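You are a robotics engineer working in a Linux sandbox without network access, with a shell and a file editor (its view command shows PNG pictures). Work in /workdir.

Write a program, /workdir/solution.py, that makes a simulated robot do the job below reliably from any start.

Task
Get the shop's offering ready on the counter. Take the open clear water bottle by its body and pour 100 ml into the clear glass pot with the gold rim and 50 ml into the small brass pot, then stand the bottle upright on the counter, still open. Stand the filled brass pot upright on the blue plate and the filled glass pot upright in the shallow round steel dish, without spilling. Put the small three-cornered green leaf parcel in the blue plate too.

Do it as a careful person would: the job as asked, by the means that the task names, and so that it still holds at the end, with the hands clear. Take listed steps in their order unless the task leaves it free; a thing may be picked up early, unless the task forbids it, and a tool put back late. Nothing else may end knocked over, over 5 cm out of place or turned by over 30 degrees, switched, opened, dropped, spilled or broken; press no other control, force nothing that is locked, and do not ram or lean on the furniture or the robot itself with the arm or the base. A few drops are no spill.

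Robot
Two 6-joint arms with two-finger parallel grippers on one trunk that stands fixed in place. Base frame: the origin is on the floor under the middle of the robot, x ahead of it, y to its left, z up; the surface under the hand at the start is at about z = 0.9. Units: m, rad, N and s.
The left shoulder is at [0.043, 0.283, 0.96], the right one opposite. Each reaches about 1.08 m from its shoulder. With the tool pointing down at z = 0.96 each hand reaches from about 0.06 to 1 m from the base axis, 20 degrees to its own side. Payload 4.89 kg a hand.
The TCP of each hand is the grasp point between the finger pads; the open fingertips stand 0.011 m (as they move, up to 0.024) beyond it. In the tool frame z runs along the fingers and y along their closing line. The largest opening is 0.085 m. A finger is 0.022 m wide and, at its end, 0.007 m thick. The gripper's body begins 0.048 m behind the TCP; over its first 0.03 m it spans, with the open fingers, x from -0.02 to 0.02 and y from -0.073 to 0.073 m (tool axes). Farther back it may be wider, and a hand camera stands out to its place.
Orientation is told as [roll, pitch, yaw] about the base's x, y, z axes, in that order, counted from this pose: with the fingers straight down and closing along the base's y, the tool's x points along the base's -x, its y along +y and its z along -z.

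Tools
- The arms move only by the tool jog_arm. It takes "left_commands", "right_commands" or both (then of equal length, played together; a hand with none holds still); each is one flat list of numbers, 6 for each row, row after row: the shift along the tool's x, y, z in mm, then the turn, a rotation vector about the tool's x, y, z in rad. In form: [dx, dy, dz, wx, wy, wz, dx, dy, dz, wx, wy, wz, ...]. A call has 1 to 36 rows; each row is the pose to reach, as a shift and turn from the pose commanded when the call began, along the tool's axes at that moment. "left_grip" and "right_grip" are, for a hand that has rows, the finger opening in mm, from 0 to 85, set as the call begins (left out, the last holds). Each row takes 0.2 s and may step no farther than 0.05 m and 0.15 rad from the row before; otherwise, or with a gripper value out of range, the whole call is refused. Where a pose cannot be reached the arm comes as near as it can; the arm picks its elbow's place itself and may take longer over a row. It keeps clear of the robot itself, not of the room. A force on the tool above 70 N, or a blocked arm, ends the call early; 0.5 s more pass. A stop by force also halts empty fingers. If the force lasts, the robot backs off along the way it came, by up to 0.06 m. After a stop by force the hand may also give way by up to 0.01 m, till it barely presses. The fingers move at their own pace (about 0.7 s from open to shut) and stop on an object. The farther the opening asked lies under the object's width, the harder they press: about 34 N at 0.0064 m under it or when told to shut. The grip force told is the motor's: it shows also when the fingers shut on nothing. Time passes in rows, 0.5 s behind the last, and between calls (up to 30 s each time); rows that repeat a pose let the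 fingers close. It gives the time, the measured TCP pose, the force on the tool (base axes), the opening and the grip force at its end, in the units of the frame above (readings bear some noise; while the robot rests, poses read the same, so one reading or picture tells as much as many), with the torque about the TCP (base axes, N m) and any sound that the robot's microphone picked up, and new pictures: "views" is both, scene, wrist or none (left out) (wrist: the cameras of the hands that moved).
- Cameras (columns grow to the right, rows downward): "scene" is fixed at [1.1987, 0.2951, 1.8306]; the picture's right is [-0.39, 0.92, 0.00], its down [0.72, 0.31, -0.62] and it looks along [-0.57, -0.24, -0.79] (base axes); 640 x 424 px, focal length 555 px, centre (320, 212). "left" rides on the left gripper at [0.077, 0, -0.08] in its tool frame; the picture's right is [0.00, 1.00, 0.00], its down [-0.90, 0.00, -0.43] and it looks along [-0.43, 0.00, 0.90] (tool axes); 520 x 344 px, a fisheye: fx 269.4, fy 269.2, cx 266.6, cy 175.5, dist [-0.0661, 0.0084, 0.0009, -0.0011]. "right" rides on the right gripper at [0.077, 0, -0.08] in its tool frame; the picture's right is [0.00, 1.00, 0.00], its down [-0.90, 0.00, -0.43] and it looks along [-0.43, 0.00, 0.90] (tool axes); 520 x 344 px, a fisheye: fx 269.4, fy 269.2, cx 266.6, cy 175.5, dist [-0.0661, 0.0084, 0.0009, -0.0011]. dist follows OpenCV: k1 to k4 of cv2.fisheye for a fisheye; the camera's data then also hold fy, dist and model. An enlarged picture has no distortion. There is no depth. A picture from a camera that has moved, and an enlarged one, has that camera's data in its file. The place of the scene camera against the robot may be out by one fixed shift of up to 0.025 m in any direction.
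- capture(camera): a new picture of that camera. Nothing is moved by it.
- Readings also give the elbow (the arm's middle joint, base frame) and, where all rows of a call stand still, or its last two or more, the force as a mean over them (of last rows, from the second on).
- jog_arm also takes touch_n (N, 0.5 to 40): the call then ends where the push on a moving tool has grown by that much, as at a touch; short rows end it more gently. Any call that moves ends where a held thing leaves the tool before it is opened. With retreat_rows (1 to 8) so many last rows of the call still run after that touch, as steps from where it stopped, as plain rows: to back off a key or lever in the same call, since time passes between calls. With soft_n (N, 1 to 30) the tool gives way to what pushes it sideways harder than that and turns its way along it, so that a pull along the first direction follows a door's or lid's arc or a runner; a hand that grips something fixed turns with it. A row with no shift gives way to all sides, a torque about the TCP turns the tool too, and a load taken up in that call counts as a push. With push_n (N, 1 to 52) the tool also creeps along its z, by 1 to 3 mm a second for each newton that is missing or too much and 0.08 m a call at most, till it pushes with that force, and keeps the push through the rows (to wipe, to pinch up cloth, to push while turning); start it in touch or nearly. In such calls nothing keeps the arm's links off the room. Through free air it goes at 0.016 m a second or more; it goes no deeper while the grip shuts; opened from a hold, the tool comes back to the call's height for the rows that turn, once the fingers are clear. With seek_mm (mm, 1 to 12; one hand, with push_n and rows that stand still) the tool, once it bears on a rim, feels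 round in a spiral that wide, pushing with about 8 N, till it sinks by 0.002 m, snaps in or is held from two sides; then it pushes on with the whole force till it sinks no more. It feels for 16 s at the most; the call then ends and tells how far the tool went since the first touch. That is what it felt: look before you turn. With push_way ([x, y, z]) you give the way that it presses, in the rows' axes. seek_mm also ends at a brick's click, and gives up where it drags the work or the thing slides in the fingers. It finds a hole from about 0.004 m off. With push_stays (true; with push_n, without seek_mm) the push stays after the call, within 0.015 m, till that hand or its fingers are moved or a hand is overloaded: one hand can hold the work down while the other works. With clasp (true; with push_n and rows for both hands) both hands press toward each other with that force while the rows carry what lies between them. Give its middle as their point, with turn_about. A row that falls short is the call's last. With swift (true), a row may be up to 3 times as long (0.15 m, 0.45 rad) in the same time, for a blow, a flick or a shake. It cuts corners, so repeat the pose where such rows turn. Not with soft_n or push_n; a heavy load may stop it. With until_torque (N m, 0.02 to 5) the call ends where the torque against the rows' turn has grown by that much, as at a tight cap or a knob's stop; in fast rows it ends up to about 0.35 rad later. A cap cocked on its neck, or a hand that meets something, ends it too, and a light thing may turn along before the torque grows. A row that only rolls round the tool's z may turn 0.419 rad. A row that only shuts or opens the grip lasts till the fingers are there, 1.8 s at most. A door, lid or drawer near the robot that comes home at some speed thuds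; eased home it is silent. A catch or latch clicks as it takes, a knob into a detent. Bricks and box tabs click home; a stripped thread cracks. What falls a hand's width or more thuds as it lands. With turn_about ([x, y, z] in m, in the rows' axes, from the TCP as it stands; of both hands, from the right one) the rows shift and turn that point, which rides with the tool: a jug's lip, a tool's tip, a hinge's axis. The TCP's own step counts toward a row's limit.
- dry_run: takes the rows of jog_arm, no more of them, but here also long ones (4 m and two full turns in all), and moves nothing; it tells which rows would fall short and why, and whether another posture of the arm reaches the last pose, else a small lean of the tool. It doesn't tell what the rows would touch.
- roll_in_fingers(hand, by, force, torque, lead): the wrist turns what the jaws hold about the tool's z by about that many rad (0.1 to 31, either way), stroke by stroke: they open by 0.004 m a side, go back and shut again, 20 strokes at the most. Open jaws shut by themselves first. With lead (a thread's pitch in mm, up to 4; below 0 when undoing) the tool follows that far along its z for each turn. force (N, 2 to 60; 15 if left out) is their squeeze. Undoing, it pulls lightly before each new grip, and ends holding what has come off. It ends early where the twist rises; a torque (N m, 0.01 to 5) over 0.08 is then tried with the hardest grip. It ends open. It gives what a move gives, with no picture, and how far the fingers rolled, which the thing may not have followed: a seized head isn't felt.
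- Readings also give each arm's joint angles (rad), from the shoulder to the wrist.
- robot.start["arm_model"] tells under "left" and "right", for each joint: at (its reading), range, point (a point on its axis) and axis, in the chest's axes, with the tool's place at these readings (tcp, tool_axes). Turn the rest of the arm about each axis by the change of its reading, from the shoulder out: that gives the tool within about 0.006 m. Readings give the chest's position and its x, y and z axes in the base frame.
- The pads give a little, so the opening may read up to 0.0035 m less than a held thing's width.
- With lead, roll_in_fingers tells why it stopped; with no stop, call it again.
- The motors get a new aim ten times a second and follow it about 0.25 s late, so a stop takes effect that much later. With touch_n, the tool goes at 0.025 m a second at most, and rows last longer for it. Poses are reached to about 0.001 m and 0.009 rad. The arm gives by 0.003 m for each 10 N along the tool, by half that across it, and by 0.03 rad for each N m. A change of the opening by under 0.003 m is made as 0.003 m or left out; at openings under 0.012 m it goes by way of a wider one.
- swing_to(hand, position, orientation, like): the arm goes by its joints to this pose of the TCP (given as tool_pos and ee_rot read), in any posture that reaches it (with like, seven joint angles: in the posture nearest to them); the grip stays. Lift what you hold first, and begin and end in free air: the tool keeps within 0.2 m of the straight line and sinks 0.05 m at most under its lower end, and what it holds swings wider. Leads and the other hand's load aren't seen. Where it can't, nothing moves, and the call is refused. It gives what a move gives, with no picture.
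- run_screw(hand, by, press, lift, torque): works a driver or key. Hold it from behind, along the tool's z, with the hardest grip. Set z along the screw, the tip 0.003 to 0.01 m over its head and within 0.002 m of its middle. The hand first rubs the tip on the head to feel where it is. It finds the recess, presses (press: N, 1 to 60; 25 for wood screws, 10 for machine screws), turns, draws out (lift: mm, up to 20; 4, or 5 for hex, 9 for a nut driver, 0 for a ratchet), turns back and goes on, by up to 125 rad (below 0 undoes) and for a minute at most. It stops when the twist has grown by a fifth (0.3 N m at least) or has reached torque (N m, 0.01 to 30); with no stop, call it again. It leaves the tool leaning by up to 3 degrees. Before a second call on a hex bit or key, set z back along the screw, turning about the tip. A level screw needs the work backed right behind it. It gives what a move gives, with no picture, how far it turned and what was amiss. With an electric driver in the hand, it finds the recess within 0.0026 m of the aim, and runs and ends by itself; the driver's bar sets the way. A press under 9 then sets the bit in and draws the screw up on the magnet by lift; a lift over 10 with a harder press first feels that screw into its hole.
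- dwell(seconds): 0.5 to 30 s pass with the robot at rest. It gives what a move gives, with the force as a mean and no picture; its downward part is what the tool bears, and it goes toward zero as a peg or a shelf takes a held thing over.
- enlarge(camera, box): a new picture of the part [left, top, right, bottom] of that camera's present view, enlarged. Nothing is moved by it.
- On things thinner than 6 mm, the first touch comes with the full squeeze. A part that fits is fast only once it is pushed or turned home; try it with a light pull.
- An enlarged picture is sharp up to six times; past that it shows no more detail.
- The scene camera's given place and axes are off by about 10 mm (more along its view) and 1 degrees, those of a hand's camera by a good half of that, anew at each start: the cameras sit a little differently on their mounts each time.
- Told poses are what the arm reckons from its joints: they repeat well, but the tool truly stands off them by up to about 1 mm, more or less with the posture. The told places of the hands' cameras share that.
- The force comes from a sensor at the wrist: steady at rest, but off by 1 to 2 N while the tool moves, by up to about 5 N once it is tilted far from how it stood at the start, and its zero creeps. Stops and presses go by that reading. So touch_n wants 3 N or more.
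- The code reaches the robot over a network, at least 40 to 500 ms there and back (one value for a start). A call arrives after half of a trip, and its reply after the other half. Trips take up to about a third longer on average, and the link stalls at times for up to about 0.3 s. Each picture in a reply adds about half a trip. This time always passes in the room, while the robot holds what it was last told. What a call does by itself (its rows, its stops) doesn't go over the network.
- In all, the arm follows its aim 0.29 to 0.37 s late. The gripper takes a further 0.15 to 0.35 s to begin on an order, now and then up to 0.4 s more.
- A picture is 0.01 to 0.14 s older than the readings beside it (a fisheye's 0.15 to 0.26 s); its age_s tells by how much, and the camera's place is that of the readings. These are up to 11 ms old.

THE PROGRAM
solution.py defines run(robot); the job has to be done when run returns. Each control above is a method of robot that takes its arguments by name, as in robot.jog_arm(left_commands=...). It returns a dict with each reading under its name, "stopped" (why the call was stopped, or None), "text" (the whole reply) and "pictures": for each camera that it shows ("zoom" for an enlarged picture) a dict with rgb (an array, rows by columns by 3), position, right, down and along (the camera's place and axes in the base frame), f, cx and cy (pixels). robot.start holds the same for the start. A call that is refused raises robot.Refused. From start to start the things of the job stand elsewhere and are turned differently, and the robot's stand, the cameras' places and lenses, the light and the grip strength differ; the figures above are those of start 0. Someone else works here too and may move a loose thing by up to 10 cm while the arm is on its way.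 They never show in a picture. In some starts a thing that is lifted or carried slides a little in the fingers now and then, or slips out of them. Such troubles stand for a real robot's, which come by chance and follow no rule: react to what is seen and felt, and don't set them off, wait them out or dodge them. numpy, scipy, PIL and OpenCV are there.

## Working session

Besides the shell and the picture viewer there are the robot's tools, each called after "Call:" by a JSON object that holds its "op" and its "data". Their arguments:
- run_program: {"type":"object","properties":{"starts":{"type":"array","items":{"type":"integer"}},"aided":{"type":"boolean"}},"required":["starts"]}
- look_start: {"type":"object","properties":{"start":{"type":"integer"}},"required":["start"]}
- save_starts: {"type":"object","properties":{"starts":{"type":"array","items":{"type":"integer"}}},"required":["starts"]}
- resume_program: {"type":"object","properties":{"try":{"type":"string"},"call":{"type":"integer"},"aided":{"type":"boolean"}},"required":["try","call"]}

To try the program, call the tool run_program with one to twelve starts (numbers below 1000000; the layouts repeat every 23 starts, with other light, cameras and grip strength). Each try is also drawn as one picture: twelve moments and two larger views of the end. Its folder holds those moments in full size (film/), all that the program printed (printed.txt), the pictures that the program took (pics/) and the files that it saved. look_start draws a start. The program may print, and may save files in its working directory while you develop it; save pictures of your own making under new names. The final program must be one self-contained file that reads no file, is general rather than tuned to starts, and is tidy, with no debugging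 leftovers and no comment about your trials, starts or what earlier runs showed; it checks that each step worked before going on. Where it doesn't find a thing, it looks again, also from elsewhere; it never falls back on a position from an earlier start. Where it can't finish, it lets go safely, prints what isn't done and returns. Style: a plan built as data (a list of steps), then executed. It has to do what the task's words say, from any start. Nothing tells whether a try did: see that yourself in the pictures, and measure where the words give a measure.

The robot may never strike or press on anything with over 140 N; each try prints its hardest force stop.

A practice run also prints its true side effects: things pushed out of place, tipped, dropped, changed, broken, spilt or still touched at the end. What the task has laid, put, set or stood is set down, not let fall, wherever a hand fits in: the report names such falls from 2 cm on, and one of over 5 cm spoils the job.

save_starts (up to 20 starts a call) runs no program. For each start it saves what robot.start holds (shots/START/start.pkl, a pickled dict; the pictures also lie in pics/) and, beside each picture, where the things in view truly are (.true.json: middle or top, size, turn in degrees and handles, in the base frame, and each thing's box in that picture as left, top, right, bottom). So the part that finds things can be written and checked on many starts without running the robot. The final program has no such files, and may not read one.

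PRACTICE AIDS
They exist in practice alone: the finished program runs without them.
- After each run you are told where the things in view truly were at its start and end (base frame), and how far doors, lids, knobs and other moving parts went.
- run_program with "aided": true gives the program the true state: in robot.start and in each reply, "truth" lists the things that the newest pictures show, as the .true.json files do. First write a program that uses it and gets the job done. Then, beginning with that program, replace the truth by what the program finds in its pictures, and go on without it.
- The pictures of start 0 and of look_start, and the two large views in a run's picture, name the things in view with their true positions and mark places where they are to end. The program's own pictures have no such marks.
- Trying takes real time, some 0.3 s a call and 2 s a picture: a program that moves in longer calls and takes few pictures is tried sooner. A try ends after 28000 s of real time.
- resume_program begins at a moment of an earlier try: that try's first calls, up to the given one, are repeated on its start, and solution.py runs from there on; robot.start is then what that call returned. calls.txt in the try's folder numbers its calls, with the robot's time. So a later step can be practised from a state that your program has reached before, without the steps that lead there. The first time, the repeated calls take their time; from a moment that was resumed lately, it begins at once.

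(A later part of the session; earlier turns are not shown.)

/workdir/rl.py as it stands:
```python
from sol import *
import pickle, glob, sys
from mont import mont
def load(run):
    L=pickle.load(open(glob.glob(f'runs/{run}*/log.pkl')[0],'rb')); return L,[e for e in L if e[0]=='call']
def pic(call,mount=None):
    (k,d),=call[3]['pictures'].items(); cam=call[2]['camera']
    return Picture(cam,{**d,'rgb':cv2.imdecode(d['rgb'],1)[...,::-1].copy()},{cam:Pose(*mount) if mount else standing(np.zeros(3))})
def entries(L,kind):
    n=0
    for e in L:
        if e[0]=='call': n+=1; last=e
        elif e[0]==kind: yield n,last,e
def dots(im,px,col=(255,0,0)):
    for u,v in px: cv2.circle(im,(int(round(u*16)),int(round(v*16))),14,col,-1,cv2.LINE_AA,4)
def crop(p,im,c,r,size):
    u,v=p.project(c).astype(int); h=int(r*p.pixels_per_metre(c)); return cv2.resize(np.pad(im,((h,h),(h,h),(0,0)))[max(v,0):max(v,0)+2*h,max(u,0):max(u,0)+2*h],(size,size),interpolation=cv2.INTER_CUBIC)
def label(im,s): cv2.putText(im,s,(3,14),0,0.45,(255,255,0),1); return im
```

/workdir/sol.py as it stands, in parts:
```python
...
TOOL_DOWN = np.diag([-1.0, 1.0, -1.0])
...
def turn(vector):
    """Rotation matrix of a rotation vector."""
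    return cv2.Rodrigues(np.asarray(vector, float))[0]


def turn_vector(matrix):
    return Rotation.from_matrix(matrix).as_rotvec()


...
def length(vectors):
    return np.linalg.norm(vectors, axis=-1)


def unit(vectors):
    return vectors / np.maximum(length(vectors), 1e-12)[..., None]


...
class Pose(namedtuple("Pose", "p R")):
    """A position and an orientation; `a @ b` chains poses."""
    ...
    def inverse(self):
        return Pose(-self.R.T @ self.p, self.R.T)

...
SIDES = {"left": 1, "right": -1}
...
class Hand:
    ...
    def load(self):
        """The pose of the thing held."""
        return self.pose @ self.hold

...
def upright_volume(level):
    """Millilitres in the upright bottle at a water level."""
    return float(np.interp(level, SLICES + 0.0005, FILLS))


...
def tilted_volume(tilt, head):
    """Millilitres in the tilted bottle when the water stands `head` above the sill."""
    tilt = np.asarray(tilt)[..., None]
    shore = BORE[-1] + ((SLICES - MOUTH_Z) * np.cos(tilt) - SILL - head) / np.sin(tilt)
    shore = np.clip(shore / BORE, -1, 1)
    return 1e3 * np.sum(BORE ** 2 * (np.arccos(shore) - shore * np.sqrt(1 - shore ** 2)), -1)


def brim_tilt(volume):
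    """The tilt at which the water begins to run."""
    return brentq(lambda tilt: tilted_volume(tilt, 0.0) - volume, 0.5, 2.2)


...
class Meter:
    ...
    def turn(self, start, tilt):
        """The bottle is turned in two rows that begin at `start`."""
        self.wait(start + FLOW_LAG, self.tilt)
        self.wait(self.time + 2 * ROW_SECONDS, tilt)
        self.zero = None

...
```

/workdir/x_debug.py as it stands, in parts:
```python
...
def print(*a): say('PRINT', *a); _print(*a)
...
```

```bash
cd /workdir && cat src/f_eyes.py && cat t19.py && python3 t41.py $(ls -d runs/01[5-8]* | xargs -n1 basename) 2>&1 | tail -40
```

```text
# ---------------------------------------------------------------------------------------------
# Looking
# ---------------------------------------------------------------------------------------------

CAMERAS = ("scene", "left", "right")
MOUNT_ERRORS = np.repeat([[0.014, 0.012], [0.006, 0.007], [0.006, 0.007]], 3, 1)    # m, rad
BEARING_ERROR = 0.0006
NUDGE = 0.13            # how far round about a thing is sought that has left its place
GLIMPSE = 0.38          # the quality of fit that is enough for a thing at its known place

# A thing's mark as one camera saw it: `point` is in the camera's frame, `place` in the base frame.
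Sighting = namedtuple("Sighting", "camera told point range_error quality place")


class Target(namedtuple("Target", "points steepness")):
    """Points to be seen, by a camera that looks down on them with a sine of `steepness` or more."""

    def share(self, view, spheres):
        """The share of the points that a camera shows past the spheres."""
        eye = view.pose.p
        spheres = spheres[length(spheres[:, :3] - eye) > spheres[:, 3]]
        rays, centres = self.points - eye, spheres[:, :3] - eye
        along = np.clip(rays @ centres.T / length(rays)[:, None] ** 2, 0, 1)
        clear = np.all(length(along[..., None] * rays[:, None] - centres) > spheres[:, 3], 1)
        steep = -unit(rays.mean(0))[2] > self.steepness
        return steep * np.mean(clear & view.shows(self.points, border=6))


def mark_target(name, place):
    return Target(place.apply(circle(*KINDS[name].mark, 16)), 0.1 if name == "bottle" else 0.4)


def neck_target(bottle):
    """The ring of the held bottle, which tells as much from any side."""
    return Target(mark_target("bottle", bottle).points, -1.0)


def shore_target(bottle, volume):
    return Target(bottle.apply(circle(BORE[0], upright_level(volume), 16)), 0.1)


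@dataclass
class Landmark:
    """The mark of a thing for as long as it stays in one place."""
    point: np.ndarray
    sightings: list = field(default_factory=list)


def miss_function(sightings):
    """A function of mounts and points: how far these miss the sightings, in standard errors."""
    cameras = [CAMERAS.index(sighting.camera) for sighting in sightings]
    eyes = np.array([sighting.told.p for sighting in sightings])
    axes = np.array([sighting.told.R for sighting in sightings])
    seen = np.array([sighting.point for sighting in sightings])
    errors = np.array([sighting.range_error for sighting in sightings]) * length(seen)
    rays = unit(seen)

    def misses(mounts, points):
        turns = Rotation.from_rotvec(mounts[:, 3:]).as_matrix()[cameras]
        local = np.einsum("nij,ni->nj", axes, points - eyes) - mounts[cameras, :3]
        off = np.einsum("nij,ni->nj", turns, local) - seen
        beyond = np.sum(off * rays, -1)
        return np.c_[(off - beyond[:, None] * rays) / BEARING_ERROR, beyond / errors]

    return misses


def slid(hold, angle, slide):
    """The bottle's pose in the tool after it has turned between the pads and slid along itself."""
    return Pose(np.zeros(3), turn(angle * Y)) @ hold @ standing(slide * UP)


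class Eyes:
    """Finds the things, keeps their places, and calibrates the cameras by them."""

    def __init__(self, link, hands):
        self.link, self.hands = link, hands
        self.corrections = np.zeros((3, 6))
        self.mounts = {camera: standing(np.zeros(3)) for camera in CAMERAS}
        pictures = link.readings["pictures"]
        self.first = {camera: Picture(camera, pictures[camera], self.mounts) for camera in CAMERAS}
        self.rides = {side: hands[side].pose.inverse() @ self.first[side].told for side in hands}
        self.tolerance = 0.03       # a thing seen farther than this from its place has moved
        self.landmarks = []
        self.current = {}           # the landmark of each thing that stands where it was seen
        self.places = {}            # the pose of each thing that is not held

    def view(self, camera, tool=None):
        """A camera as it stands now, or at another pose of its hand; the pixels are old."""
        view = copy(self.first[camera])
        if camera in self.hands:
            view.told = (tool or self.hands[camera].pose) @ self.rides[camera]
        return view

    def capture(self, camera):
        reply = self.link.call("capture", camera=camera)
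        return Picture(camera, reply["pictures"][camera], self.mounts)

    def enlarge(self, camera, centre, radius):
        view = self.view(camera)
        half = max(radius * view.pixels_per_metre(centre), 36)
        half *= np.array([1.5 if camera == "scene" else 1.0, 1.0])
        middle = view.project(centre)
        box = np.r_[np.maximum(middle - half, 0), np.minimum(middle + half, view.rgb.shape[1::-1])]
        reply = self.link.call("enlarge", camera=camera, box=[int(side) for side in box])
        return Picture(camera, reply["pictures"]["zoom"], self.mounts)

    def blockers(self, on_bottle=False, but=None):
        """Spheres over what may hide a thing; the bottle does not hide itself."""
        spheres = [hand.spheres(loaded=not on_bottle) for hand in self.hands.values() if hand is not but]
        if "bottle" in self.places and not on_bottle:
            spheres.append(thing_spheres("bottle", self.places["bottle"]))
        return np.concatenate(spheres)

    def cameras_for(self, target, on_bottle=False, least=0.25):
        """The cameras that have a target in view, the best one first."""
        spheres = self.blockers(on_bottle)
        views = {camera: self.view(camera) for camera in CAMERAS}
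        shares = {camera: target.share(view, spheres) for camera, view in views.items()}
        return sorted((camera for camera in shares if shares[camera] >= least), key=lambda camera:
                      length(views[camera].pose.p - target.points[0]) / shares[camera] ** 4)

    def sight(self, camera, name, spot):
        """Look closely for a thing at a spot; gives a sighting or None."""
        kind = KINDS[name]
        reach = 0.012 + self.tolerance
        picture = self.enlarge(camera, spot + kind.middle, kind.radius + reach + 0.005)
        fit = detect(picture, name, spot, reach)
        eye, mark = picture.pose.p, fit.pose.apply(kind.middle)
        point = eye + (mark - eye) * (spot[2] + kind.mark[1] - eye[2]) / (mark - eye)[2]
        place = Pose(point - kind.middle, fit.pose.R)
        slack = 2 * self.tolerance + 4 * kind.range_error * length(point - eye)
        if fit.quality < GLIMPSE or length(mark - point) > slack or length(place.p - spot) > 0.06:
            return None
        seen = picture.pose.inverse().apply(mark)
        return Sighting(camera, picture.told, seen, kind.range_error, fit.quality, place)

    def look(self, name, elsewhere=None, most=2):
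        """Look for a thing with up to `most` cameras; tells whether it was seen.

        At its known place, a glimpse of a part of it will do.
        """
        spot = self.places[name].p if elsewhere is None else elsewhere
        plain, glimpsed = [], False
        for camera in self.cameras_for(mark_target(name, standing(spot)), name == "bottle"):
            sighting = self.sight(camera, name, spot) if len(plain) < most else None
            if sighting and sighting.quality >= KINDS[name].least_quality:
                plain.append(sighting)
            elif sighting and elsewhere is None:
                glimpsed |= length(sighting.place.p - spot) < 0.008
        if plain:
            self.record(name, sorted(plain, key=lambda sighting: -sighting.quality))
        return bool(plain) or glimpsed

    def search(self, names, area=None):
        """Seek things in new pictures, in an area or round their places; gives those not found."""
        pictures = [self.capture(camera) for camera in CAMERAS]
        missing = []
        for name in names:
            x, y, z = self.places[name].p if name in self.places else (0, 0, COUNTER_Z)
            within = area or (x - NUDGE, x + NUDGE, y - NUDGE, y + NUDGE)
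            places = candidates(pictures, name, within, z, slack=self.tolerance / 3, count=4)
            if not any(self.look(name, place, most=3) for place in places if self.vacant(name, place)):
                missing.append(name)
        return missing

    def vacant(self, name, place):
        """Whether a place is not taken by another thing that could pass for this one."""
        double = {"dish": "plate", "glass pot": "brass pot", "brass pot": "glass pot"}.get(name)
        return double not in self.places or length(self.places[double].p - place) > 0.04

    def record(self, name, sightings):
        landmark = self.current.get(name)
        staying = []
        if landmark:
            misses = miss_function(sightings)(self.corrections, landmark.point)
            staying = [sighting for sighting, miss in zip(sightings, misses)
                       if length(miss[:3]) * BEARING_ERROR < self.tolerance]
        if not staying:
            landmark = self.current[name] = Landmark(sightings[0].place.apply(KINDS[name].middle))
            self.landmarks.append(landmark)
        sightings = staying or sightings
        landmark.sightings += [new for new in sightings if all(
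            length(new.told.p - old.told.p) > 0.01 for old in landmark.sightings)]
        self.places[name] = sightings[0].place
        self.calibrate()

    def calibrate(self):
        """Fit the cameras' mounts and the landmarks' places to all the sightings."""
        owners = [i for i, landmark in enumerate(self.landmarks) for _ in landmark.sightings]
        misses = miss_function([s for landmark in self.landmarks for s in landmark.sightings])
        points = np.array([landmark.point for landmark in self.landmarks])

        def unpack(values):
            return values[:18].reshape(3, 6), np.c_[values[18:].reshape(-1, 2), points[:, 2]]

        def residuals(values):
            corrections, marks = unpack(values)
            return np.r_[misses(corrections, marks[owners]).ravel(),
                         (corrections / MOUNT_ERRORS).ravel()]

        start = np.r_[self.corrections.ravel(), points[:, :2].ravel()]
        self.corrections, points = unpack(least_squares(
            residuals, start, loss="soft_l1", f_scale=1.5, x_scale=1e-3, max_nfev=12).x)
        for camera, correction in zip(CAMERAS, self.corrections):
            self.mounts[camera] = Pose(correction[:3], turn(correction[3:]))
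        for landmark, point in zip(self.landmarks, points):
            landmark.point = point
        for name, landmark in self.current.items():
            self.places[name] = Pose(landmark.point - KINDS[name].middle, self.places[name].R)

    def forget(self, name, place=None):
        """A thing has been picked up, or let go at about `place`."""
        self.current.pop(name, None)
        self.places.pop(name, None)
        if place:
            self.places[name] = place

    def sight_ring(self, camera, hand):
        """Find the ring on the neck of the held bottle, which may have turned or slid."""
        tool = hand.pose
        picture = self.enlarge(camera, hand.load.apply(KINDS["bottle"].middle - 0.01 * UP), 0.065)
        guesses = [tool @ slid(hand.hold, angle, slide) for angle, slide
                   in product(np.arange(-0.27, 0.27, 0.009), np.arange(-0.04, 0.017, 0.002))]
        centre, quality = match_ring(picture, guesses)
        seen = picture.pose.inverse().apply(centre)
        return Sighting(camera, picture.told, seen, 1.0, quality, None) if quality > 0.22 else None

    def check_hold(self, hand):
        """Measure anew how the bottle sits in the fingers; gives the error of its height."""
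        tool, ring = hand.pose, KINDS["bottle"].middle
        cameras = self.cameras_for(neck_target(hand.load), on_bottle=True)
        sightings = list(filter(None, (self.sight_ring(camera, hand) for camera in cameras)))
        if not sightings:
            raise Trouble("the neck of the held bottle is not to be seen")
        misses = miss_function(sightings)

        def residuals(values):
            point = (tool @ slid(hand.hold, *values)).apply(ring)
            return np.r_[misses(self.corrections, point).ravel(), values / [0.05, 0.008]]

        fit = least_squares(residuals, np.zeros(2), x_scale=[0.01, 0.001])
        hand.hold = slid(hand.hold, *fit.x)
        return np.sqrt(np.linalg.inv(fit.jac.T @ fit.jac)[1, 1])

    def volume(self, bottle, expected, doubt):
        """Millilitres in the upright bottle by its water level, or None if that is not seen."""
        volumes, weights = [], []
        shore = shore_target(bottle, expected)
        levels = np.arange(upright_level(expected - doubt), upright_level(expected + doubt), 0.0002)
        for camera in self.cameras_for(shore, on_bottle=True):
            picture = self.enlarge(camera, shore.points.mean(0), 0.07)
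            level, quality = water_level(picture, bottle, levels)
            if quality > 0.44:
                steepness = unit(picture.pose.p - bottle.apply(level * UP))[2]
                volumes.append(upright_volume(level))
                weights.append((1 - steepness ** 2) ** 2)
        if not volumes or np.ptp(volumes) > 25:
            return None
        return float(np.average(volumes, weights=weights))
# fit the flow model to logged doses (runs 014+): python3 t19.py 014 015
from t16 import *
def prep(ep):
    ev=ep['ev']; al=np.array([e[3] for e in ev]); ep['ag']=ag=np.linspace(al.min()-.01,al.max()+.01,30); ep['b']=tilted_volume(ag,0.); ep['f']=tilted_volume(ag,.005)
def sim(ep,off,rate,power,lag,lagb,full_=False):
    ev=ep['ev']; T=[ev[0][1]-1]; A=[ev[0][3]]
    for k,e in enumerate(ev):
        if e[0]=='turn':
            fin=k+1==len(ev); nxt=ev[k+1][3] if not fin and ev[k+1][0]=='weigh' else e[3]; l=lagb if fin else lag
            T+=[max(e[1]+l,T[-1]+.01)]; T+=[T[-1]+e[2]]; A+=[A[-1],nxt]
    ts=np.unique(np.r_[np.arange(T[0],T[-1],.1),np.concatenate([np.linspace(a,b,12) for a,b in zip(T[1::2],T[2::2])])]); a=np.interp((ts[1:]+ts[:-1])/2,T,A)
    brim=np.interp(a,ep['ag'],ep['b']); full=np.interp(a,ep['ag'],ep['f']); V=ep['before']+off; out=[V]
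    for b,f,d in zip(brim.tolist(),full.tolist(),np.diff(ts).tolist()):
        V-=d*rate*(max(V-b,0)/(f-b))**power; out.append(V)
    p=out[0]-np.array(out); res=[]; seg=[]; segs=[]
    for e in ev[1:]+[('turn',)]:
        if e[0]=='weigh': seg.append((e[1],e[2]/.00981-np.interp(e[1],ts,p)))
        elif seg:
            t,y=np.array(seg).T; seg=[]; segs.append((y-y[0]).round(1)[1:].tolist())
            if len(t)>1:
                K=1.1**2*np.eye(len(t))+1.2*np.minimum.outer(t-t[0],t-t[0]); D=np.diff(np.eye(len(t)),axis=0)
                res+=list(np.linalg.solve(np.linalg.cholesky(D@K@D.T),D@y))
    return (np.array(res),p[-1],segs)
def getall(args):
    eps=[e for a in args for r in sorted(glob.glob(f'runs/{a}*/log.pkl')) for e in episodes(r) if e['before'] and e.get('after') and not (e['run']=='012_start5' and e['before']<370) and e['ev'][-1][0]=='turn']
    for e in eps: prep(e)
    return eps
if __name__=='__main__':
    eps=getall([a for a in sys.argv[1:] if a!='-v']); runs=sorted({e['run'] for e in eps}); n=len(eps)
    def offs(x): return [x[5]+x[6]*(e['before']-450)/100+x[7+runs.index(e['run'])]+x[7+len(runs)+k] for k,e in enumerate(eps)]
    def res(x,show=False):
        o=[]
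        for ep,off in zip(eps,offs(x)):
            r,p,segs=sim(ep,off,*x[:4]); d=(ep['before']-ep['after'])*x[4]; o+=list(r)+[(p-d)/1.7]
            if show: print(ep['run'],'V',round(ep['before']),'off',round(off),'model',round(p,1),'level',round(d,1),segs)
        return np.r_[o,(x[4]-1)/.03,(x[1]-2)/.1,x[7:7+len(runs)]/8,x[7+len(runs):]/4]
    x0=np.r_[11,2,.35,.35,1,0,0,np.zeros(len(runs)+n)]
    r=least_squares(res,x0,loss='soft_l1',f_scale=2,x_scale=np.r_[1,.1,.1,.1,.02,[5]*(len(x0)-5)],max_nfev=25)
    print('rate,power,lag,lagback,scale,off,slope',r.x[:7].round(3),'+-',np.sqrt(np.diag(np.linalg.inv(r.jac.T@r.jac)))[:7].round(2),'runs',r.x[7:7+len(runs)].round(),'jitter',r.x[7+len(runs):].std().round(1),'cost',r.cost,len(r.fun)); res(r.x,'-v' in sys.argv)
rate,lag,lagback,off,slope [16.82  0.48  0.6  -0.91 -0.53] [1.52 0.17 0.17 2.07 0.78] cost 74.80483924433986 112
015_start1001 7:-22 1:? -2:? 9:+29 45:-10 7:-3
015_start1002 94:-5 11:-4 50:-5
015_start1003 98:+4 4:+10 48:-13 7:+3
015_start1004 101:-12 6:+1 54:+0
015_start1005 82:-13 18:-12 3:-5 43:-11 10:-4
015_start1006 102:-7 48:-10 2:-17
015_start1007 95:+2 7:+4 44:+3 3:+3 -1:?
015_start1008 97:+3 5:+7 51:+4
015_start1009 105:+8 54:+5
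015_start1010 96:-3 9:+1 49:-4
016_start1001 111:-16 48:-13 3:-6
016_start1004 88:+4 15:+5 49:+5
016_start1006 96:-2 7:+2 50:-0
016_start1009 90:+2 12:+5 45:+3 3:+5 3:+3
017_start1002 100:-6 2:-2 47:-13 3:-8 64:-6 1:-13 3:-9
017_start1004 76:+8 57:+10 67:+10
017_start1007 95:+1 8:+4 56:+9 68:-2
017_start1008 117:+20 49:+2 9:+31
018_start1011 91:+8 23:+6 44:+6 7:+8
018_start1012 86:+1 17:+4 39:+5 5:-5 7:+13
018_start1013 71:+5 23:+3 11:+2
018_start1014 82:-1 8:-15 4:-14 3:-11 47:-2 5:+11
018_start1015 77:-5 17:-9 3:-11 38:+4 13:+11
018_start1016 80:-2 21:+2 40:+6 7:+9
018_start1017 85:+8 15:+12 37:+2 12:+1
018_start1018 81:-5 19:-6 41:-4 7:-6
018_start1019 94:+17 5:+14 38:+5 17:+1
018_start1020 78:-5 22:-5 32:-2 13:-4 4:+3
```

```bash
cd /workdir && cat t16.py && cat > t42.py <<'E'
# commanded against reached turn in the 2-row tilts
import sys,glob,pickle
from sol import *
o=[]
for r in sorted(glob.glob('runs/018*/log.pkl')+glob.glob('runs/015*/log.pkl')):
    L=pickle.load(open(r,'rb')); last={}; row=[]
    for e in L:
        if e[0]!='call': continue
        _,c,a,rep=e
        if c=='jog_arm':
            for s in SIDES:
                k=s+'_commands'
                if k in a and len(a[k])==12 and 'touch_n' not in a and s+'_ee_rot' in last:
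                    w=np.array(a[k][-3:]); R0=Rotation.from_euler('xyz',last[s+'_ee_rot']).as_matrix()@TOOL_DOWN; R1=Rotation.from_euler('xyz',rep[s+'_ee_rot']).as_matrix()@TOOL_DOWN
                    v=turn_vector(R0.T@R1)
                    if length(w)>.005: row.append(f'{length(w):.3f}:{1e3*(v@unit(w)-length(w)):+.1f}'); o.append(v@unit(w)-length(w))
        last.update(rep)
    print(r[5:18],' '.join(row))
print(np.mean(o),np.std(o))
for V in (350,450,550):
    b=brim_tilt(V); print(V,np.degrees(b),tilted_volume(b,.005)-V,tilted_volume(b-.01,0)-V)
E
python3 t42.py; grep -n -E "GAUGE|VOLUME|DOSE|STANCE|level|hold turn" runs/018_start1013/log.txt | sed -n 1,90p
```

```text
# fit the flow model to logged pours, with measured tilts
from rl import *
def tool(r,s): return Pose(np.array(r[s+'_tool_pos']),Rotation.from_euler('xyz',r[s+'_ee_rot']).as_matrix()@TOOL_DOWN)
def episodes(run):
    L=pickle.load(open(run,'rb')); eps=[]; ep=None; vol=None; hold=BOTTLE_HOLD
    for e in L:
        if e[0]=='call':
            last=e
            if e[1]=='jog_arm': side='left' if 'left_commands' in e[2] else 'right'
        elif e[0]=='hold': hold=Pose(*e[1])
        elif e[0]=='volume':
            e=(e[0],e[1] and e[1]*(1.0506 if run.split('/')[1]<'018' else 1))
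            if ep and ep['ev']: ep['after']=e[1]; eps.append(ep)
            ep=None; vol=e[1]
        elif e[0]=='meter': ep=dict(run=run.split('/')[1],before=vol,ev=[],args=e[1])
        elif e[0] in('weigh','turn') and ep:
            tl=np.arccos((tool(last[3],side)@hold).R[2,2])
            ep['ev'].append((e[0],e[1],e[2],tl if e[0]=='weigh' or e[2]>.3 else e[3]))
    return eps
def simulate(ep,off,rate,power,lag):
    ev=ep['ev']; T=[ev[0][1]-1]; A=[ev[0][3]]
    for k,e in enumerate(ev):
        if e[0]=='turn':
            nxt=ev[k+1][3] if k+1<len(ev) else e[3]
            T+=[e[1]+lag,e[1]+lag+e[2]]; A+=[A[-1],nxt]
    ts=np.arange(T[0],T[-1]+.3,.04); a=np.interp(ts,T,A); ag=np.linspace(a.min(),a.max()+1e-3,40)
    brim=np.interp(a,ag,tv(ag,0.)); full=np.interp(a,ag,tv(ag,.005)); V=ep['before']+off; out=[]
    for b,f in zip(brim,full): out.append(V); V-=.04*rate*(max(V-b,0)/(f-b))**power
    p=out[0]-np.array(out); res=[]; seg=[]
    for e in ev[1:]+[('turn',)]:
        if e[0]=='weigh': seg.append(e[2]/.00981-np.interp(e[1],ts,p))
        elif seg: res+=list(np.array(seg)-np.mean(seg)); seg=[]
    return np.array(res),p[-1]
def tv(tilt,head):
    tilt, head = np.asarray(tilt)[..., None], np.asarray(head)[..., None]
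    shore = np.clip((BORE[-1] + ((SLICES - MOUTH_Z) * np.cos(tilt) - head) / np.sin(tilt))/BORE,-1,1)
    return 1e3 * np.sum(BORE ** 2 * (np.arccos(shore) - shore * np.sqrt(1 - shore ** 2)), -1)
if __name__=='__main__':
    eps=[e for a in sys.argv[1:] for r in sorted(glob.glob(f'runs/{a}*/log.pkl')) for e in episodes(r) if e['before'] and e.get('after') and not (e['run']=='012_start5' and e['before']<300)]
    def res(x,show=False):
        o=[]
        for k,ep in enumerate(eps):
            r,p=simulate(ep,x[4+k],*x[:3]); d=(ep['before']-ep['after'])*x[3]
            o+=list(r/1.5)+[(p-d)/2.5]
            if show: print(ep['run'],'V',round(ep['before']),'off',round(x[4+k]),'model',round(p,1),'level',round(d,1),'rms',r.std().round(1))
        return np.r_[o,(x[2]-1.5)/.2,(x[3]-1)/.02,(x[1]-1.5)/.3]
    def res2(x,show=False):
        return res(x,show)
    x0=np.r_[16,1.5,.33,1,[-28]*len(eps)]
    def res(x,show=False):
        o=[]
        for k,ep in enumerate(eps):
            r,p=simulate(ep,x[4+k],*x[:3]); d=(ep['before']-ep['after'])*x[3]
            o+=list(r/1.5)+[(p-d)/2.5]
            if show: print(ep['run'],'V',round(ep['before']),'off',round(x[4+k]),'model',round(p,1),'level',round(d,1),'rms',r.std().round(1))
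        return np.r_[o,(x[2]-.33)/.1,(x[3]-1)/.03,(x[1]-1.5)/.3]
    r=least_squares(res,x0,loss='soft_l1',f_scale=2,x_scale=np.r_[1,.1,.1,.02,[5]*len(eps)],diff_step=1e-3); print('rate,power,lag,scale',r.x[:4].round(3),'offset',r.x[4:].mean().round(1),r.x[4:].std().round(1)); res(r.x,True)
015_start1001 0.089:+0.2 0.009:+2.4 0.011:-5.7 0.008:+6.1 0.074:+5.4 0.009:+6.6 0.009:+1.9 0.006:-2.6 0.071:+7.2 0.009:+6.8 0.088:-2.7 0.015:+5.9 0.067:-3.6 0.009:+0.2 0.006:-5.1 0.009:+3.3 0.005:+4.3 0.006:-6.0 0.006:+2.5 0.014:+3.1 0.005:-5.4 0.005:-6.1 0.005:+0.9 0.006:+3.2 0.009:+1.6 0.012:+1.7
015_start1002 0.008:+0.9 0.090:-4.6 0.014:+0.4 0.013:+0.4 0.005:-4.7 0.074:-0.9 0.007:+0.8 0.006:+0.7 0.087:+0.2 0.010:+0.7 0.007:+1.4 0.007:+1.2 0.016:+3.0 0.008:+3.1 0.006:+2.8 0.006:-5.7
015_start1003 0.091:+1.7 0.010:+2.9 0.011:-2.9 0.006:+1.5 0.068:-4.0 0.006:+2.9 0.009:-0.0 0.088:+2.4 0.009:+1.2 0.009:-0.8 0.071:+3.4 0.005:+2.2 0.010:+1.7 0.009:-1.7 0.006:+9.2 0.006:+5.7 0.010:+5.3 0.008:-0.3
015_start1004 0.006:+3.0 0.092:+5.4 0.010:-0.8 0.018:+1.8 0.006:+1.5 0.008:+3.8 0.070:+3.2 0.007:+2.5 0.083:-5.0 0.013:-4.7 0.010:-2.1 0.007:-7.3 0.006:+4.1 0.007:+1.5
015_start1005 0.093:+4.1 0.009:-1.1 0.012:+0.9 0.082:+3.0 0.009:-1.0 0.069:-2.9 0.092:+4.1 0.074:+4.7 0.005:+1.9 0.009:+1.1 0.006:+3.3 0.009:+2.9 0.006:-5.7 0.006:+4.9 0.006:+1.2 0.009:+5.0 0.007:-0.0 0.008:+0.9
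015_start1006 0.009:-0.9 0.094:+8.6 0.009:-8.7 0.019:+4.2 0.005:+2.6 0.006:+7.3 0.084:+1.7 0.010:-1.2 0.009:-1.2 0.071:+3.2 0.005:+2.1 0.008:-2.0 0.007:-2.9 0.005:-5.4 0.005:+6.1 0.007:+1.4 0.007:+2.2 0.008:+4.6 0.006:+5.9 0.007:-0.0 0.007:+3.6 0.007:+5.7 0.008:-1.2 0.006:+4.3
015_start1007 0.008:+4.1 0.094:-0.1 0.011:-2.0 0.016:+2.3 0.005:+3.3 0.007:-0.9 0.073:+3.3 0.006:+5.8 0.008:+6.8 0.088:+3.9 0.007:+0.8 0.074:+3.3 0.007:-1.7 0.072:+3.7 0.008:+4.5 0.009:-2.0 0.010:+1.4 0.005:+3.5 0.007:+3.0 0.005:+4.7 0.011:+1.3 0.006:+2.1
015_start1008 0.005:+1.8 0.005:-5.2 0.085:-4.0 0.011:+2.9 0.011:-2.3 0.014:+4.2 0.010:+5.7 0.006:+6.9 0.006:+5.5 0.070:-0.7 0.006:+0.5 0.010:+7.2 0.006:+2.7 0.088:-2.5 0.010:+0.5 0.005:+4.5 0.007:+4.1 0.008:+5.9 0.006:+7.7 0.008:+4.7
015_start1009 0.006:+4.3 0.006:-6.2 0.007:+1.6 0.093:+1.7 0.012:+1.4 0.013:-4.4 0.008:+3.9 0.005:-5.4 0.007:+4.2 0.005:-5.0 0.091:+6.3 0.010:+2.8 0.010:-2.2 0.008:-0.6 0.006:+4.1 0.010:+0.2 0.010:+5.6 0.006:+1.8 0.007:+4.6
015_start1010 0.007:+1.6 0.007:+3.9 0.086:+0.4 0.009:+3.7 0.015:+0.9 0.067:+0.4 0.006:-5.6 0.089:+4.8 0.009:+6.1 0.008:+5.9 0.006:-1.5 0.010:+2.8
018_start1011 0.006:+0.6 0.086:+1.0 0.011:+1.7 0.008:+3.4 0.007:+1.5 0.069:+0.7 0.007:-0.9 0.008:+0.2 0.007:+1.2 0.006:+1.5 0.085:+2.5 0.008:-1.8 0.006:+1.9 0.072:+4.5 0.009:+3.2 0.008:+1.7 0.006:+6.3 0.006:+0.6 0.007:+4.0 0.007:+1.4 0.007:-7.1
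018_start1012 0.087:-3.7 0.013:+1.3 0.010:+0.9 0.006:+2.9 0.007:-2.2 0.082:+5.9 0.006:+5.2 0.008:+3.6 0.086:+0.7 0.008:+4.9 0.007:+4.0 0.006:+0.5 0.071:+2.4 0.007:+1.0 0.005:+5.8 0.062:+1.7 0.009:+5.1 0.005:+1.6 0.009:+1.6 0.007:-6.6 0.007:+4.6 0.008:-1.0 0.006:+2.2 0.006:+1.6
018_start1013 0.091:+2.9 0.013:-0.3 0.008:+4.4 0.005:-5.4 0.086:+5.3 0.008:+7.5 0.063:+0.8 0.008:+0.5 0.006:+1.2 0.008:+1.9 0.006:+2.8 0.007:+1.1 0.088:+2.6 0.008:+3.7 0.009:+0.7 0.074:+2.5 0.009:+3.9 0.007:+1.8
018_start1014 0.008:-2.3 0.089:+1.4 0.011:+0.7 0.010:+5.3 0.077:-1.1 0.006:+1.6 0.008:+0.3 0.068:+1.1 0.009:+0.5 0.008:+1.9 0.065:-0.2 0.005:+7.4 0.008:+1.0 0.005:+1.9 0.089:+3.6 0.006:-5.9 0.071:+7.3 0.009:+4.9 0.010:+2.5 0.009:-1.3 0.005:+8.6 0.006:+1.0 0.007:+5.0 0.007:+0.7
018_start1015 0.096:+2.3 0.013:-2.6 0.006:-5.9 0.079:+0.6 0.006:+3.3 0.068:-3.2 0.008:-0.4 0.006:-1.7 0.006:+7.4 0.006:+0.7 0.088:+0.9 0.007:+1.7 0.076:+4.3 0.005:+6.4 0.007:+6.9 0.014:+1.0 0.009:+3.7 0.005:+3.9 0.007:+0.4 0.006:-5.8 0.006:+8.6
018_start1016 0.009:+6.6 0.091:+0.6 0.012:-0.4 0.007:+0.2 0.082:+5.7 0.007:-0.1 0.006:-5.7 0.005:+2.2 0.093:+4.1 0.008:+5.5 0.071:+2.5 0.008:-0.0 0.070:+2.7 0.006:+5.6 0.006:+2.9 0.008:+0.0 0.006:+4.9 0.006:+3.6 0.006:+0.1
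018_start1017 0.005:-5.1 0.006:+3.9 0.091:-0.1 0.012:+6.1 0.007:+0.1 0.005:-5.5 0.082:+3.2 0.008:+0.9 0.007:+4.0 0.006:+0.9 0.088:-3.9 0.005:+2.0 0.007:+1.5 0.077:+1.8 0.005:-5.2 0.006:+1.4 0.009:-8.6 0.006:+1.4 0.006:+4.2 0.010:+4.9
018_start1018 0.005:+5.7 0.083:-2.6 0.015:+3.1 0.009:-0.4 0.010:-0.1 0.081:+2.4 0.009:+3.6 0.008:-0.5 0.008:+2.8 0.008:+4.2 0.085:+0.2 0.006:+7.4 0.009:+1.1 0.074:+0.0 0.009:+2.5 0.009:+1.0 0.005:+7.9 0.005:-5.4 0.005:+2.0
018_start1019 0.007:+1.7 0.006:+4.7 0.091:-0.9 0.015:+1.2 0.005:+2.7 0.005:+3.5 0.010:-4.2 0.072:+8.6 0.005:+1.7 0.007:+1.4 0.006:-5.7 0.091:+3.5 0.006:+4.5 0.007:+1.3 0.069:-0.3 0.007:+3.7 0.008:+4.4 0.008:-7.5 0.007:+1.4 0.011:+0.8 0.006:-8.0 0.007:+4.9 0.008:+4.6 0.006:+0.3 0.006:+0.7 0.006:+5.5
018_start1020 0.009:+4.8 0.086:+3.0 0.013:-2.5 0.006:+2.6 0.009:-1.5 0.078:-1.3 0.007:+5.4 0.009:-2.5 0.007:+3.8 0.007:+5.4 0.008:-0.3 0.087:+5.2 0.005:+5.8 0.076:+2.4 0.067:+1.3 0.009:-3.0 0.007:+1.1 0.008:+4.1 0.006:+6.5 0.007:+5.5 0.006:-6.0 0.006:+1.7 0.006:+6.7
0.001556546963398862 0.003454760059918188
350 87.25756946509321 80.55210960489723 25.219337366647267
450 84.96980092907245 78.37719686733192 24.41655072583302
550 82.52837655803593 70.51626674101647 21.304794606617406
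46:  30.5   level left [0.1422 0.5599] 473.7 #52
47:  30.5   level right [0.143  0.8076] 476.5 #53
48:  30.5 VOLUME 474.77463304281275
62:  80.9 STANCE right glass pot [ 0. 90.] 0.0
65:  82.7   hold turn -0.11 ring [-0.3  0.  -0.9] w 0.0646 sd 0.5
66:  84.6   level left [0.144  0.6597] 479.8 #87
67:  84.6   level scene [0.142  0.7049] 473.0 #88
68:  84.6 VOLUME 478.53235423485256
71:  90.8   hold turn -0.53 ring [-1.4  0.  -2. ] w 0.0646 sd 0.5
87: 112.3   DOSE poured 78.5+-6.5 excess -215+-5
90: 118.5   hold turn -0.2 ring [-0.5  0.  -1.2] w 0.0646 sd 0.5
91: 120.3   level left [0.123  0.6259] 409.1 #114
92: 120.3   level scene [0.1212 0.6148] 403.0 #115
93: 120.3 VOLUME 407.9029076680339
94: 120.3   GAUGE 70.6 -> poured 71.5+-2.4 excess -215+-4
97: 126.7   hold turn -0.57 ring [-1.6  0.  -2. ] w 0.0646 sd 0.5
103: 136.6   DOSE poured 94.3+-3.9 excess -210+-4
106: 143.0   hold turn 0.03 ring [ 0.1  0.  -1.3] w 0.0646 sd 0.5
107: 145.1   level left [0.1162 0.5752] 385.9 #131
108: 145.1   level scene [0.1146 0.4852] 380.5 #132
109: 145.1 VOLUME 384.8584976659414
110: 145.1   GAUGE 93.7 -> poured 93.9+-1.8 excess -210+-3
113: 151.7   hold turn -0.52 ring [-1.4  0.  -1.9] w 0.0646 sd 0.5
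130: 174.3   DOSE poured 98.7+-4.8 excess -236+-10
133: 180.7   hold turn -0.21 ring [-0.6  0.  -0.9] w 0.0646 sd 0.5
134: 182.5   level left [0.1131 0.5594] 375.4 #159
135: 182.5   level scene [0.1111 0.4605] 368.7 #160
136: 182.5 VOLUME 374.08654305802145
137: 182.5   GAUGE 104.4 -> poured 103.8+-2.2 excess -229+-5
151: 196.3 STANCE right brass pot [30. 90.] 0.0
154: 198.1   hold turn -0.04 ring [-0.1  0.  -1.8] w 0.0646 sd 0.5
155: 199.9   level left [0.1127 0.4999] 374.3 #180
156: 199.9   level scene [0.1115 0.4631] 370.3 #181
157: 199.9 VOLUME 373.2169864032242
160: 206.4   hold turn -0.24 ring [-0.6  0.  -1.7] w 0.0646 sd 0.5
170: 219.4   DOSE poured 37.5+-4.4 excess -229+-4
173: 225.8   hold turn -0.02 ring [-0.1  0.  -2. ] w 0.0646 sd 0.5
174: 227.6   level left [0.1002 0.3752] 332.0 #201
175: 227.6   level scene [0.102  0.3256] 338.1 #202
176: 227.6 VOLUME None
179: 234.1   hold turn -0.19 ring [-0.5  0.  -1.7] w 0.0646 sd 0.5
186: 244.2   DOSE poured 48.4+-2.9 excess -234+-5
189: 250.5   hold turn 0.19 ring [ 0.5  0.  -1.6] w 0.0646 sd 0.5
190: 252.4   level left [0.097  0.3933] 321.1 #219
191: 252.4   level scene [0.0962 0.3324] 318.4 #220
192: 252.4 VOLUME None
200: 263.1   hold turn -0.31 ring [-0.8  0.  -1.4] w 0.0646 sd 0.5
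209: 271.6   level left [0.0966 0.7055] 319.7 #236
210: 271.6   level scene [0.097  0.6688] 321.1 #237
211: 271.6 VOLUME 320.0053721424922
```

```bash
cd /workdir && cat > t43.py <<'E'
import sys,glob,pickle
from sol import *
for r in sorted(glob.glob('runs/01[5-9]*/log.pkl')+glob.glob('runs/02*/log.pkl')):
    L=pickle.load(open(r,'rb')); cur=[]; out=[]
    for e in L:
        if e[0]=='level': cur.append((e[1][0],upright_volume(e[2][0]),e[2][1]))
        elif e[0]=='volume':
            if len(cur)<2 or min(c[2] for c in cur)<.46 or np.ptp([c[1] for c in cur])>10: out.append('['+' '.join(f'{c[0]}{c[1]:.0f}/{c[2]:.2f}' for c in cur)+']')
            cur=[]
    if out: print(r[5:18],' '.join(out))
E
python3 t43.py; grep -n "def edge_share" -A28 src/c_vision.py
```

```text
015_start1001 [r412/0.58 s427/0.48] [r433/0.57] [] [r386/0.55] [r379/0.50] [r379/0.49] [r381/0.52] [r348/0.58] [r339/0.61] [l304/0.61 r306/0.74 s310/0.46] [l295/0.64 r300/0.72 s302/0.46]
015_start1004 [r467/0.71 s478/0.64] [r366/0.55 s381/0.68] [s374/0.71 r360/0.56]
015_start1005 [l527/0.62] [l445/0.62] [l427/0.65] [l424/0.67]
015_start1006 [l548/0.71 s558/0.80] [l449/0.75 s463/0.65] [l401/0.61 s416/0.63] [l399/0.55 s414/0.60]
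015_start1008 [r473/0.67 s483/0.77] [r322/0.48 s333/0.64]
015_start1009 [r435/0.52 s445/0.64]
016_start1001 [r349/0.58 s231/0.28] [r298/0.79 s304/0.46] [s297/0.68 r183/0.26]
016_start1004 [r468/0.72 s478/0.67] [r379/0.56 s393/0.72] [s377/0.68 r364/0.51]
016_start1009 [r504/0.64 s515/0.73] [r493/0.66 s503/0.70]
017_start1002 [l462/0.57 s476/0.66] [l464/0.67 s477/0.58] [l415/0.70 s433/0.51] [l412/0.73 s431/0.52] [l352/0.60 s365/0.56] [l351/0.58 s364/0.58] [l347/0.59 s360/0.57]
017_start1004 [r468/0.69 s478/0.61] [r353/0.50 s688/0.48] [r288/0.48 s299/0.43] [r222/0.49 s677/0.40]
017_start1007 [r374/0.59 s380/0.46]
017_start1008 [r479/0.70 s489/0.64] [r472/0.64 s481/0.44] [r356/0.65 s670/0.41] [r360/0.54 s354/0.37] [r311/0.58 s469/0.34] [r302/0.56 s307/0.34] [r311/0.66 s331/0.35] [l294/0.54 r253/0.63 s508/0.33] [l290/0.53 r240/0.58 s457/0.33]
018_start1011 [l337/0.54 s343/0.44] [l295/0.55 s305/0.43] [l288/0.55 s291/0.37]
018_start1013 [l332/0.38 s338/0.33] [l321/0.39 s318/0.33]
018_start1016 [l530/0.69 s520/0.80] [l451/0.67 s439/0.73] [l376/0.48 s367/0.44] [l369/0.42 s362/0.39]
018_start1018 [l358/0.46 s360/0.40] [l317/0.46 s252/0.40] [l310/0.47 s257/0.41]
018_start1019 [r501/0.73 s513/0.81] [r462/0.60 s475/0.73] [r446/0.65 s457/0.78]
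64:    def edge_share(self, loops, faint):
65-        """For each loop of points, the share of it along which runs an edge that is not faint."""
66-        pixels = self.project(loops)
67-        along = unit(np.roll(pixels, -1, 1) - np.roll(pixels, 1, 1))[..., None]
68-        right, down = (sample(slope, pixels) for slope in self.slopes)
69-        across = length(right * along[:, :, 1] - down * along[:, :, 0])
70-        beside = length(right * along[:, :, 0] + down * along[:, :, 1])
71-        plain = across ** 2 / (across ** 2 + 9 * beside ** 2 + faint ** 2)
72-        return np.mean(plain * self.shows(loops), 1)
73-
74-
75-def sample(image, pixels):
76-    pixels = pixels.astype(np.float32)
77-    return cv2.remap(image, pixels[..., 0], pixels[..., 1], cv2.INTER_LINEAR,
78-                     borderMode=cv2.BORDER_REPLICATE)
79-
80-
81-def level_grid(area, z):
82-    xs, ys = np.arange(area[0], area[1], GRID), np.arange(area[2], area[3], GRID)
83-    return np.stack(np.broadcast_arrays(xs[:, None], ys[None, :], z), -1)
84-
85-
86-def ring_mean(image, inner, outer, order=0):
87-    """Mean over a ring round each grid cell; order 2 keeps the radial part of a direction field."""
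88-    reach = int(outer / GRID) + 1
89-    x, y = np.mgrid[-reach:reach + 1, -reach:reach + 1] * GRID
90-    ring = (np.hypot(x, y) >= inner) & (np.hypot(x, y) <= outer)
91-    kernel = ring * np.exp(-1j * order * np.arctan2(y, x)) / ring.sum()
92-    mean = cv2.filter2D(np.real(image).astype(np.float32), -1, kernel.real)
```

```bash
cd /workdir && cat > t44.py <<'E'
# does the commanded pose persist between calls? chain the rows and compare with the readings
import sys,glob,pickle
from sol import *
def tool(r,s): return Pose(np.array(r[s+'_tool_pos']),Rotation.from_euler('xyz',r[s+'_ee_rot']).as_matrix()@TOOL_DOWN)
for r in sys.argv[1:]:
    L=pickle.load(open(f'runs/{r}/log.pkl','rb')); last={}; cmd={}; row=[]
    for e in L:
        if e[0]!='call': continue
        _,c,a,rep=e
        if c=='jog_arm':
            for s in SIDES:
                k=s+'_commands'
                if k in a:
                    v=np.array(a[k][-6:])
                    if s in cmd and not rep['stopped']:
                        cmd[s]=cmd[s]@Pose(v[:3]/1e3,turn(v[3:])); t=tool(rep,s); d=cmd[s].inverse()@t
                        if 70<rep['time']<190: row.append(f"{s[0]} n{len(a[k])//6} turn{v[5]:+.3f} err {(1e3*turn_vector(d.R)).round(1)} {(1e3*d.p).round(1)}")
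                    else: cmd[s]=tool(rep,s)
        last.update(rep)
    print('\n'.join(row))
E
python3 t44.py 018_start1013
```

```text
r n5 turn+0.000 err [-1.2 -3.4 -0.9] [-0.2  0.4 -0.2]
r n33 turn-0.584 err [ 0.3  0.2 -1.9] [-0.3 -0.  -0.4]
r n12 turn-0.002 err [ 0.8  0.  -0.1] [-0.4 -0.4  0.2]
r n2 turn-0.002 err [ 3.1 -1.1  2.4] [-0.2  0.3  0.3]
r n2 turn-0.003 err [-1.9 -2.2  1.6] [-0.2 -0.3  0.1]
r n24 turn+1.308 err [-0.2 -2.4  3. ] [-0.5  0.3 -0.2]
r n3 turn-0.002 err [ 3.2 -4.3  1.4] [ 0.3  0.6 -0.1]
r n2 turn+0.083 err [-5.   1.2  0.8] [-0.9 -0.3 -0.2]
r n2 turn+0.011 err [-2.8 -1.8 -3. ] [0.1 0.4 0.2]
r n11 turn-0.254 err [4.8 0.4 1.3] [0.1 0.3 0. ]
r n21 turn-1.141 err [-6.1  4.3  1.4] [-0.8  0.1  0.3]
r n2 turn-0.001 err [-1.8  0.8 -1. ] [-0.3  0.   0.1]
r n2 turn+0.002 err [ 2.4  3.2 -3.4] [-0.5 -0.1 -0.4]
r n25 turn+1.333 err [-2. -3. -1.] [-0.3  0.2  0. ]
r n3 turn-0.001 err [ 0.3 -2.3 -2. ] [-0.7  0.3  0.5]
r n2 turn+0.078 err [-0.1 -2.6  3.6] [0.3 0.2 0.6]
r n11 turn-0.254 err [ 2.8 -0.6  0.3] [-0.3 -0.1  0. ]
r n22 turn-1.152 err [-3.6 -0.9  4.6] [ 0.  -0.3  0.1]
r n2 turn-0.005 err [3.  0.9 0.7] [-0.8 -0.3 -0.2]
r n3 turn+0.004 err [ 2.   1.3 -0.5] [-0.7 -0.3  0.4]
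r n25 turn+1.342 err [ 2.  -1.8 -4.4] [-0.1  0.1  0.1]
r n3 turn+0.004 err [ 1.  -2.3  0.5] [-0.2  0.2  0.2]
r n2 turn+0.058 err [-0.9 -3.   0.5] [-0.1  0.5  0.5]
r n2 turn+0.007 err [-0.6 -3.4  1. ] [-0.3  0.1  0.1]
r n10 turn-0.254 err [ 0.2  0.7 -3.7] [0.1 0.6 0.5]
r n22 turn-1.147 err [-0.9  1.8  1.7] [-0.3  0.3 -0.1]
r n2 turn-0.005 err [ 0.3  3.6 -0.3] [-0.2 -0.  -0.5]
r n2 turn+0.002 err [-0.   1.8  0.3] [-0.7 -0.3  0.3]
```

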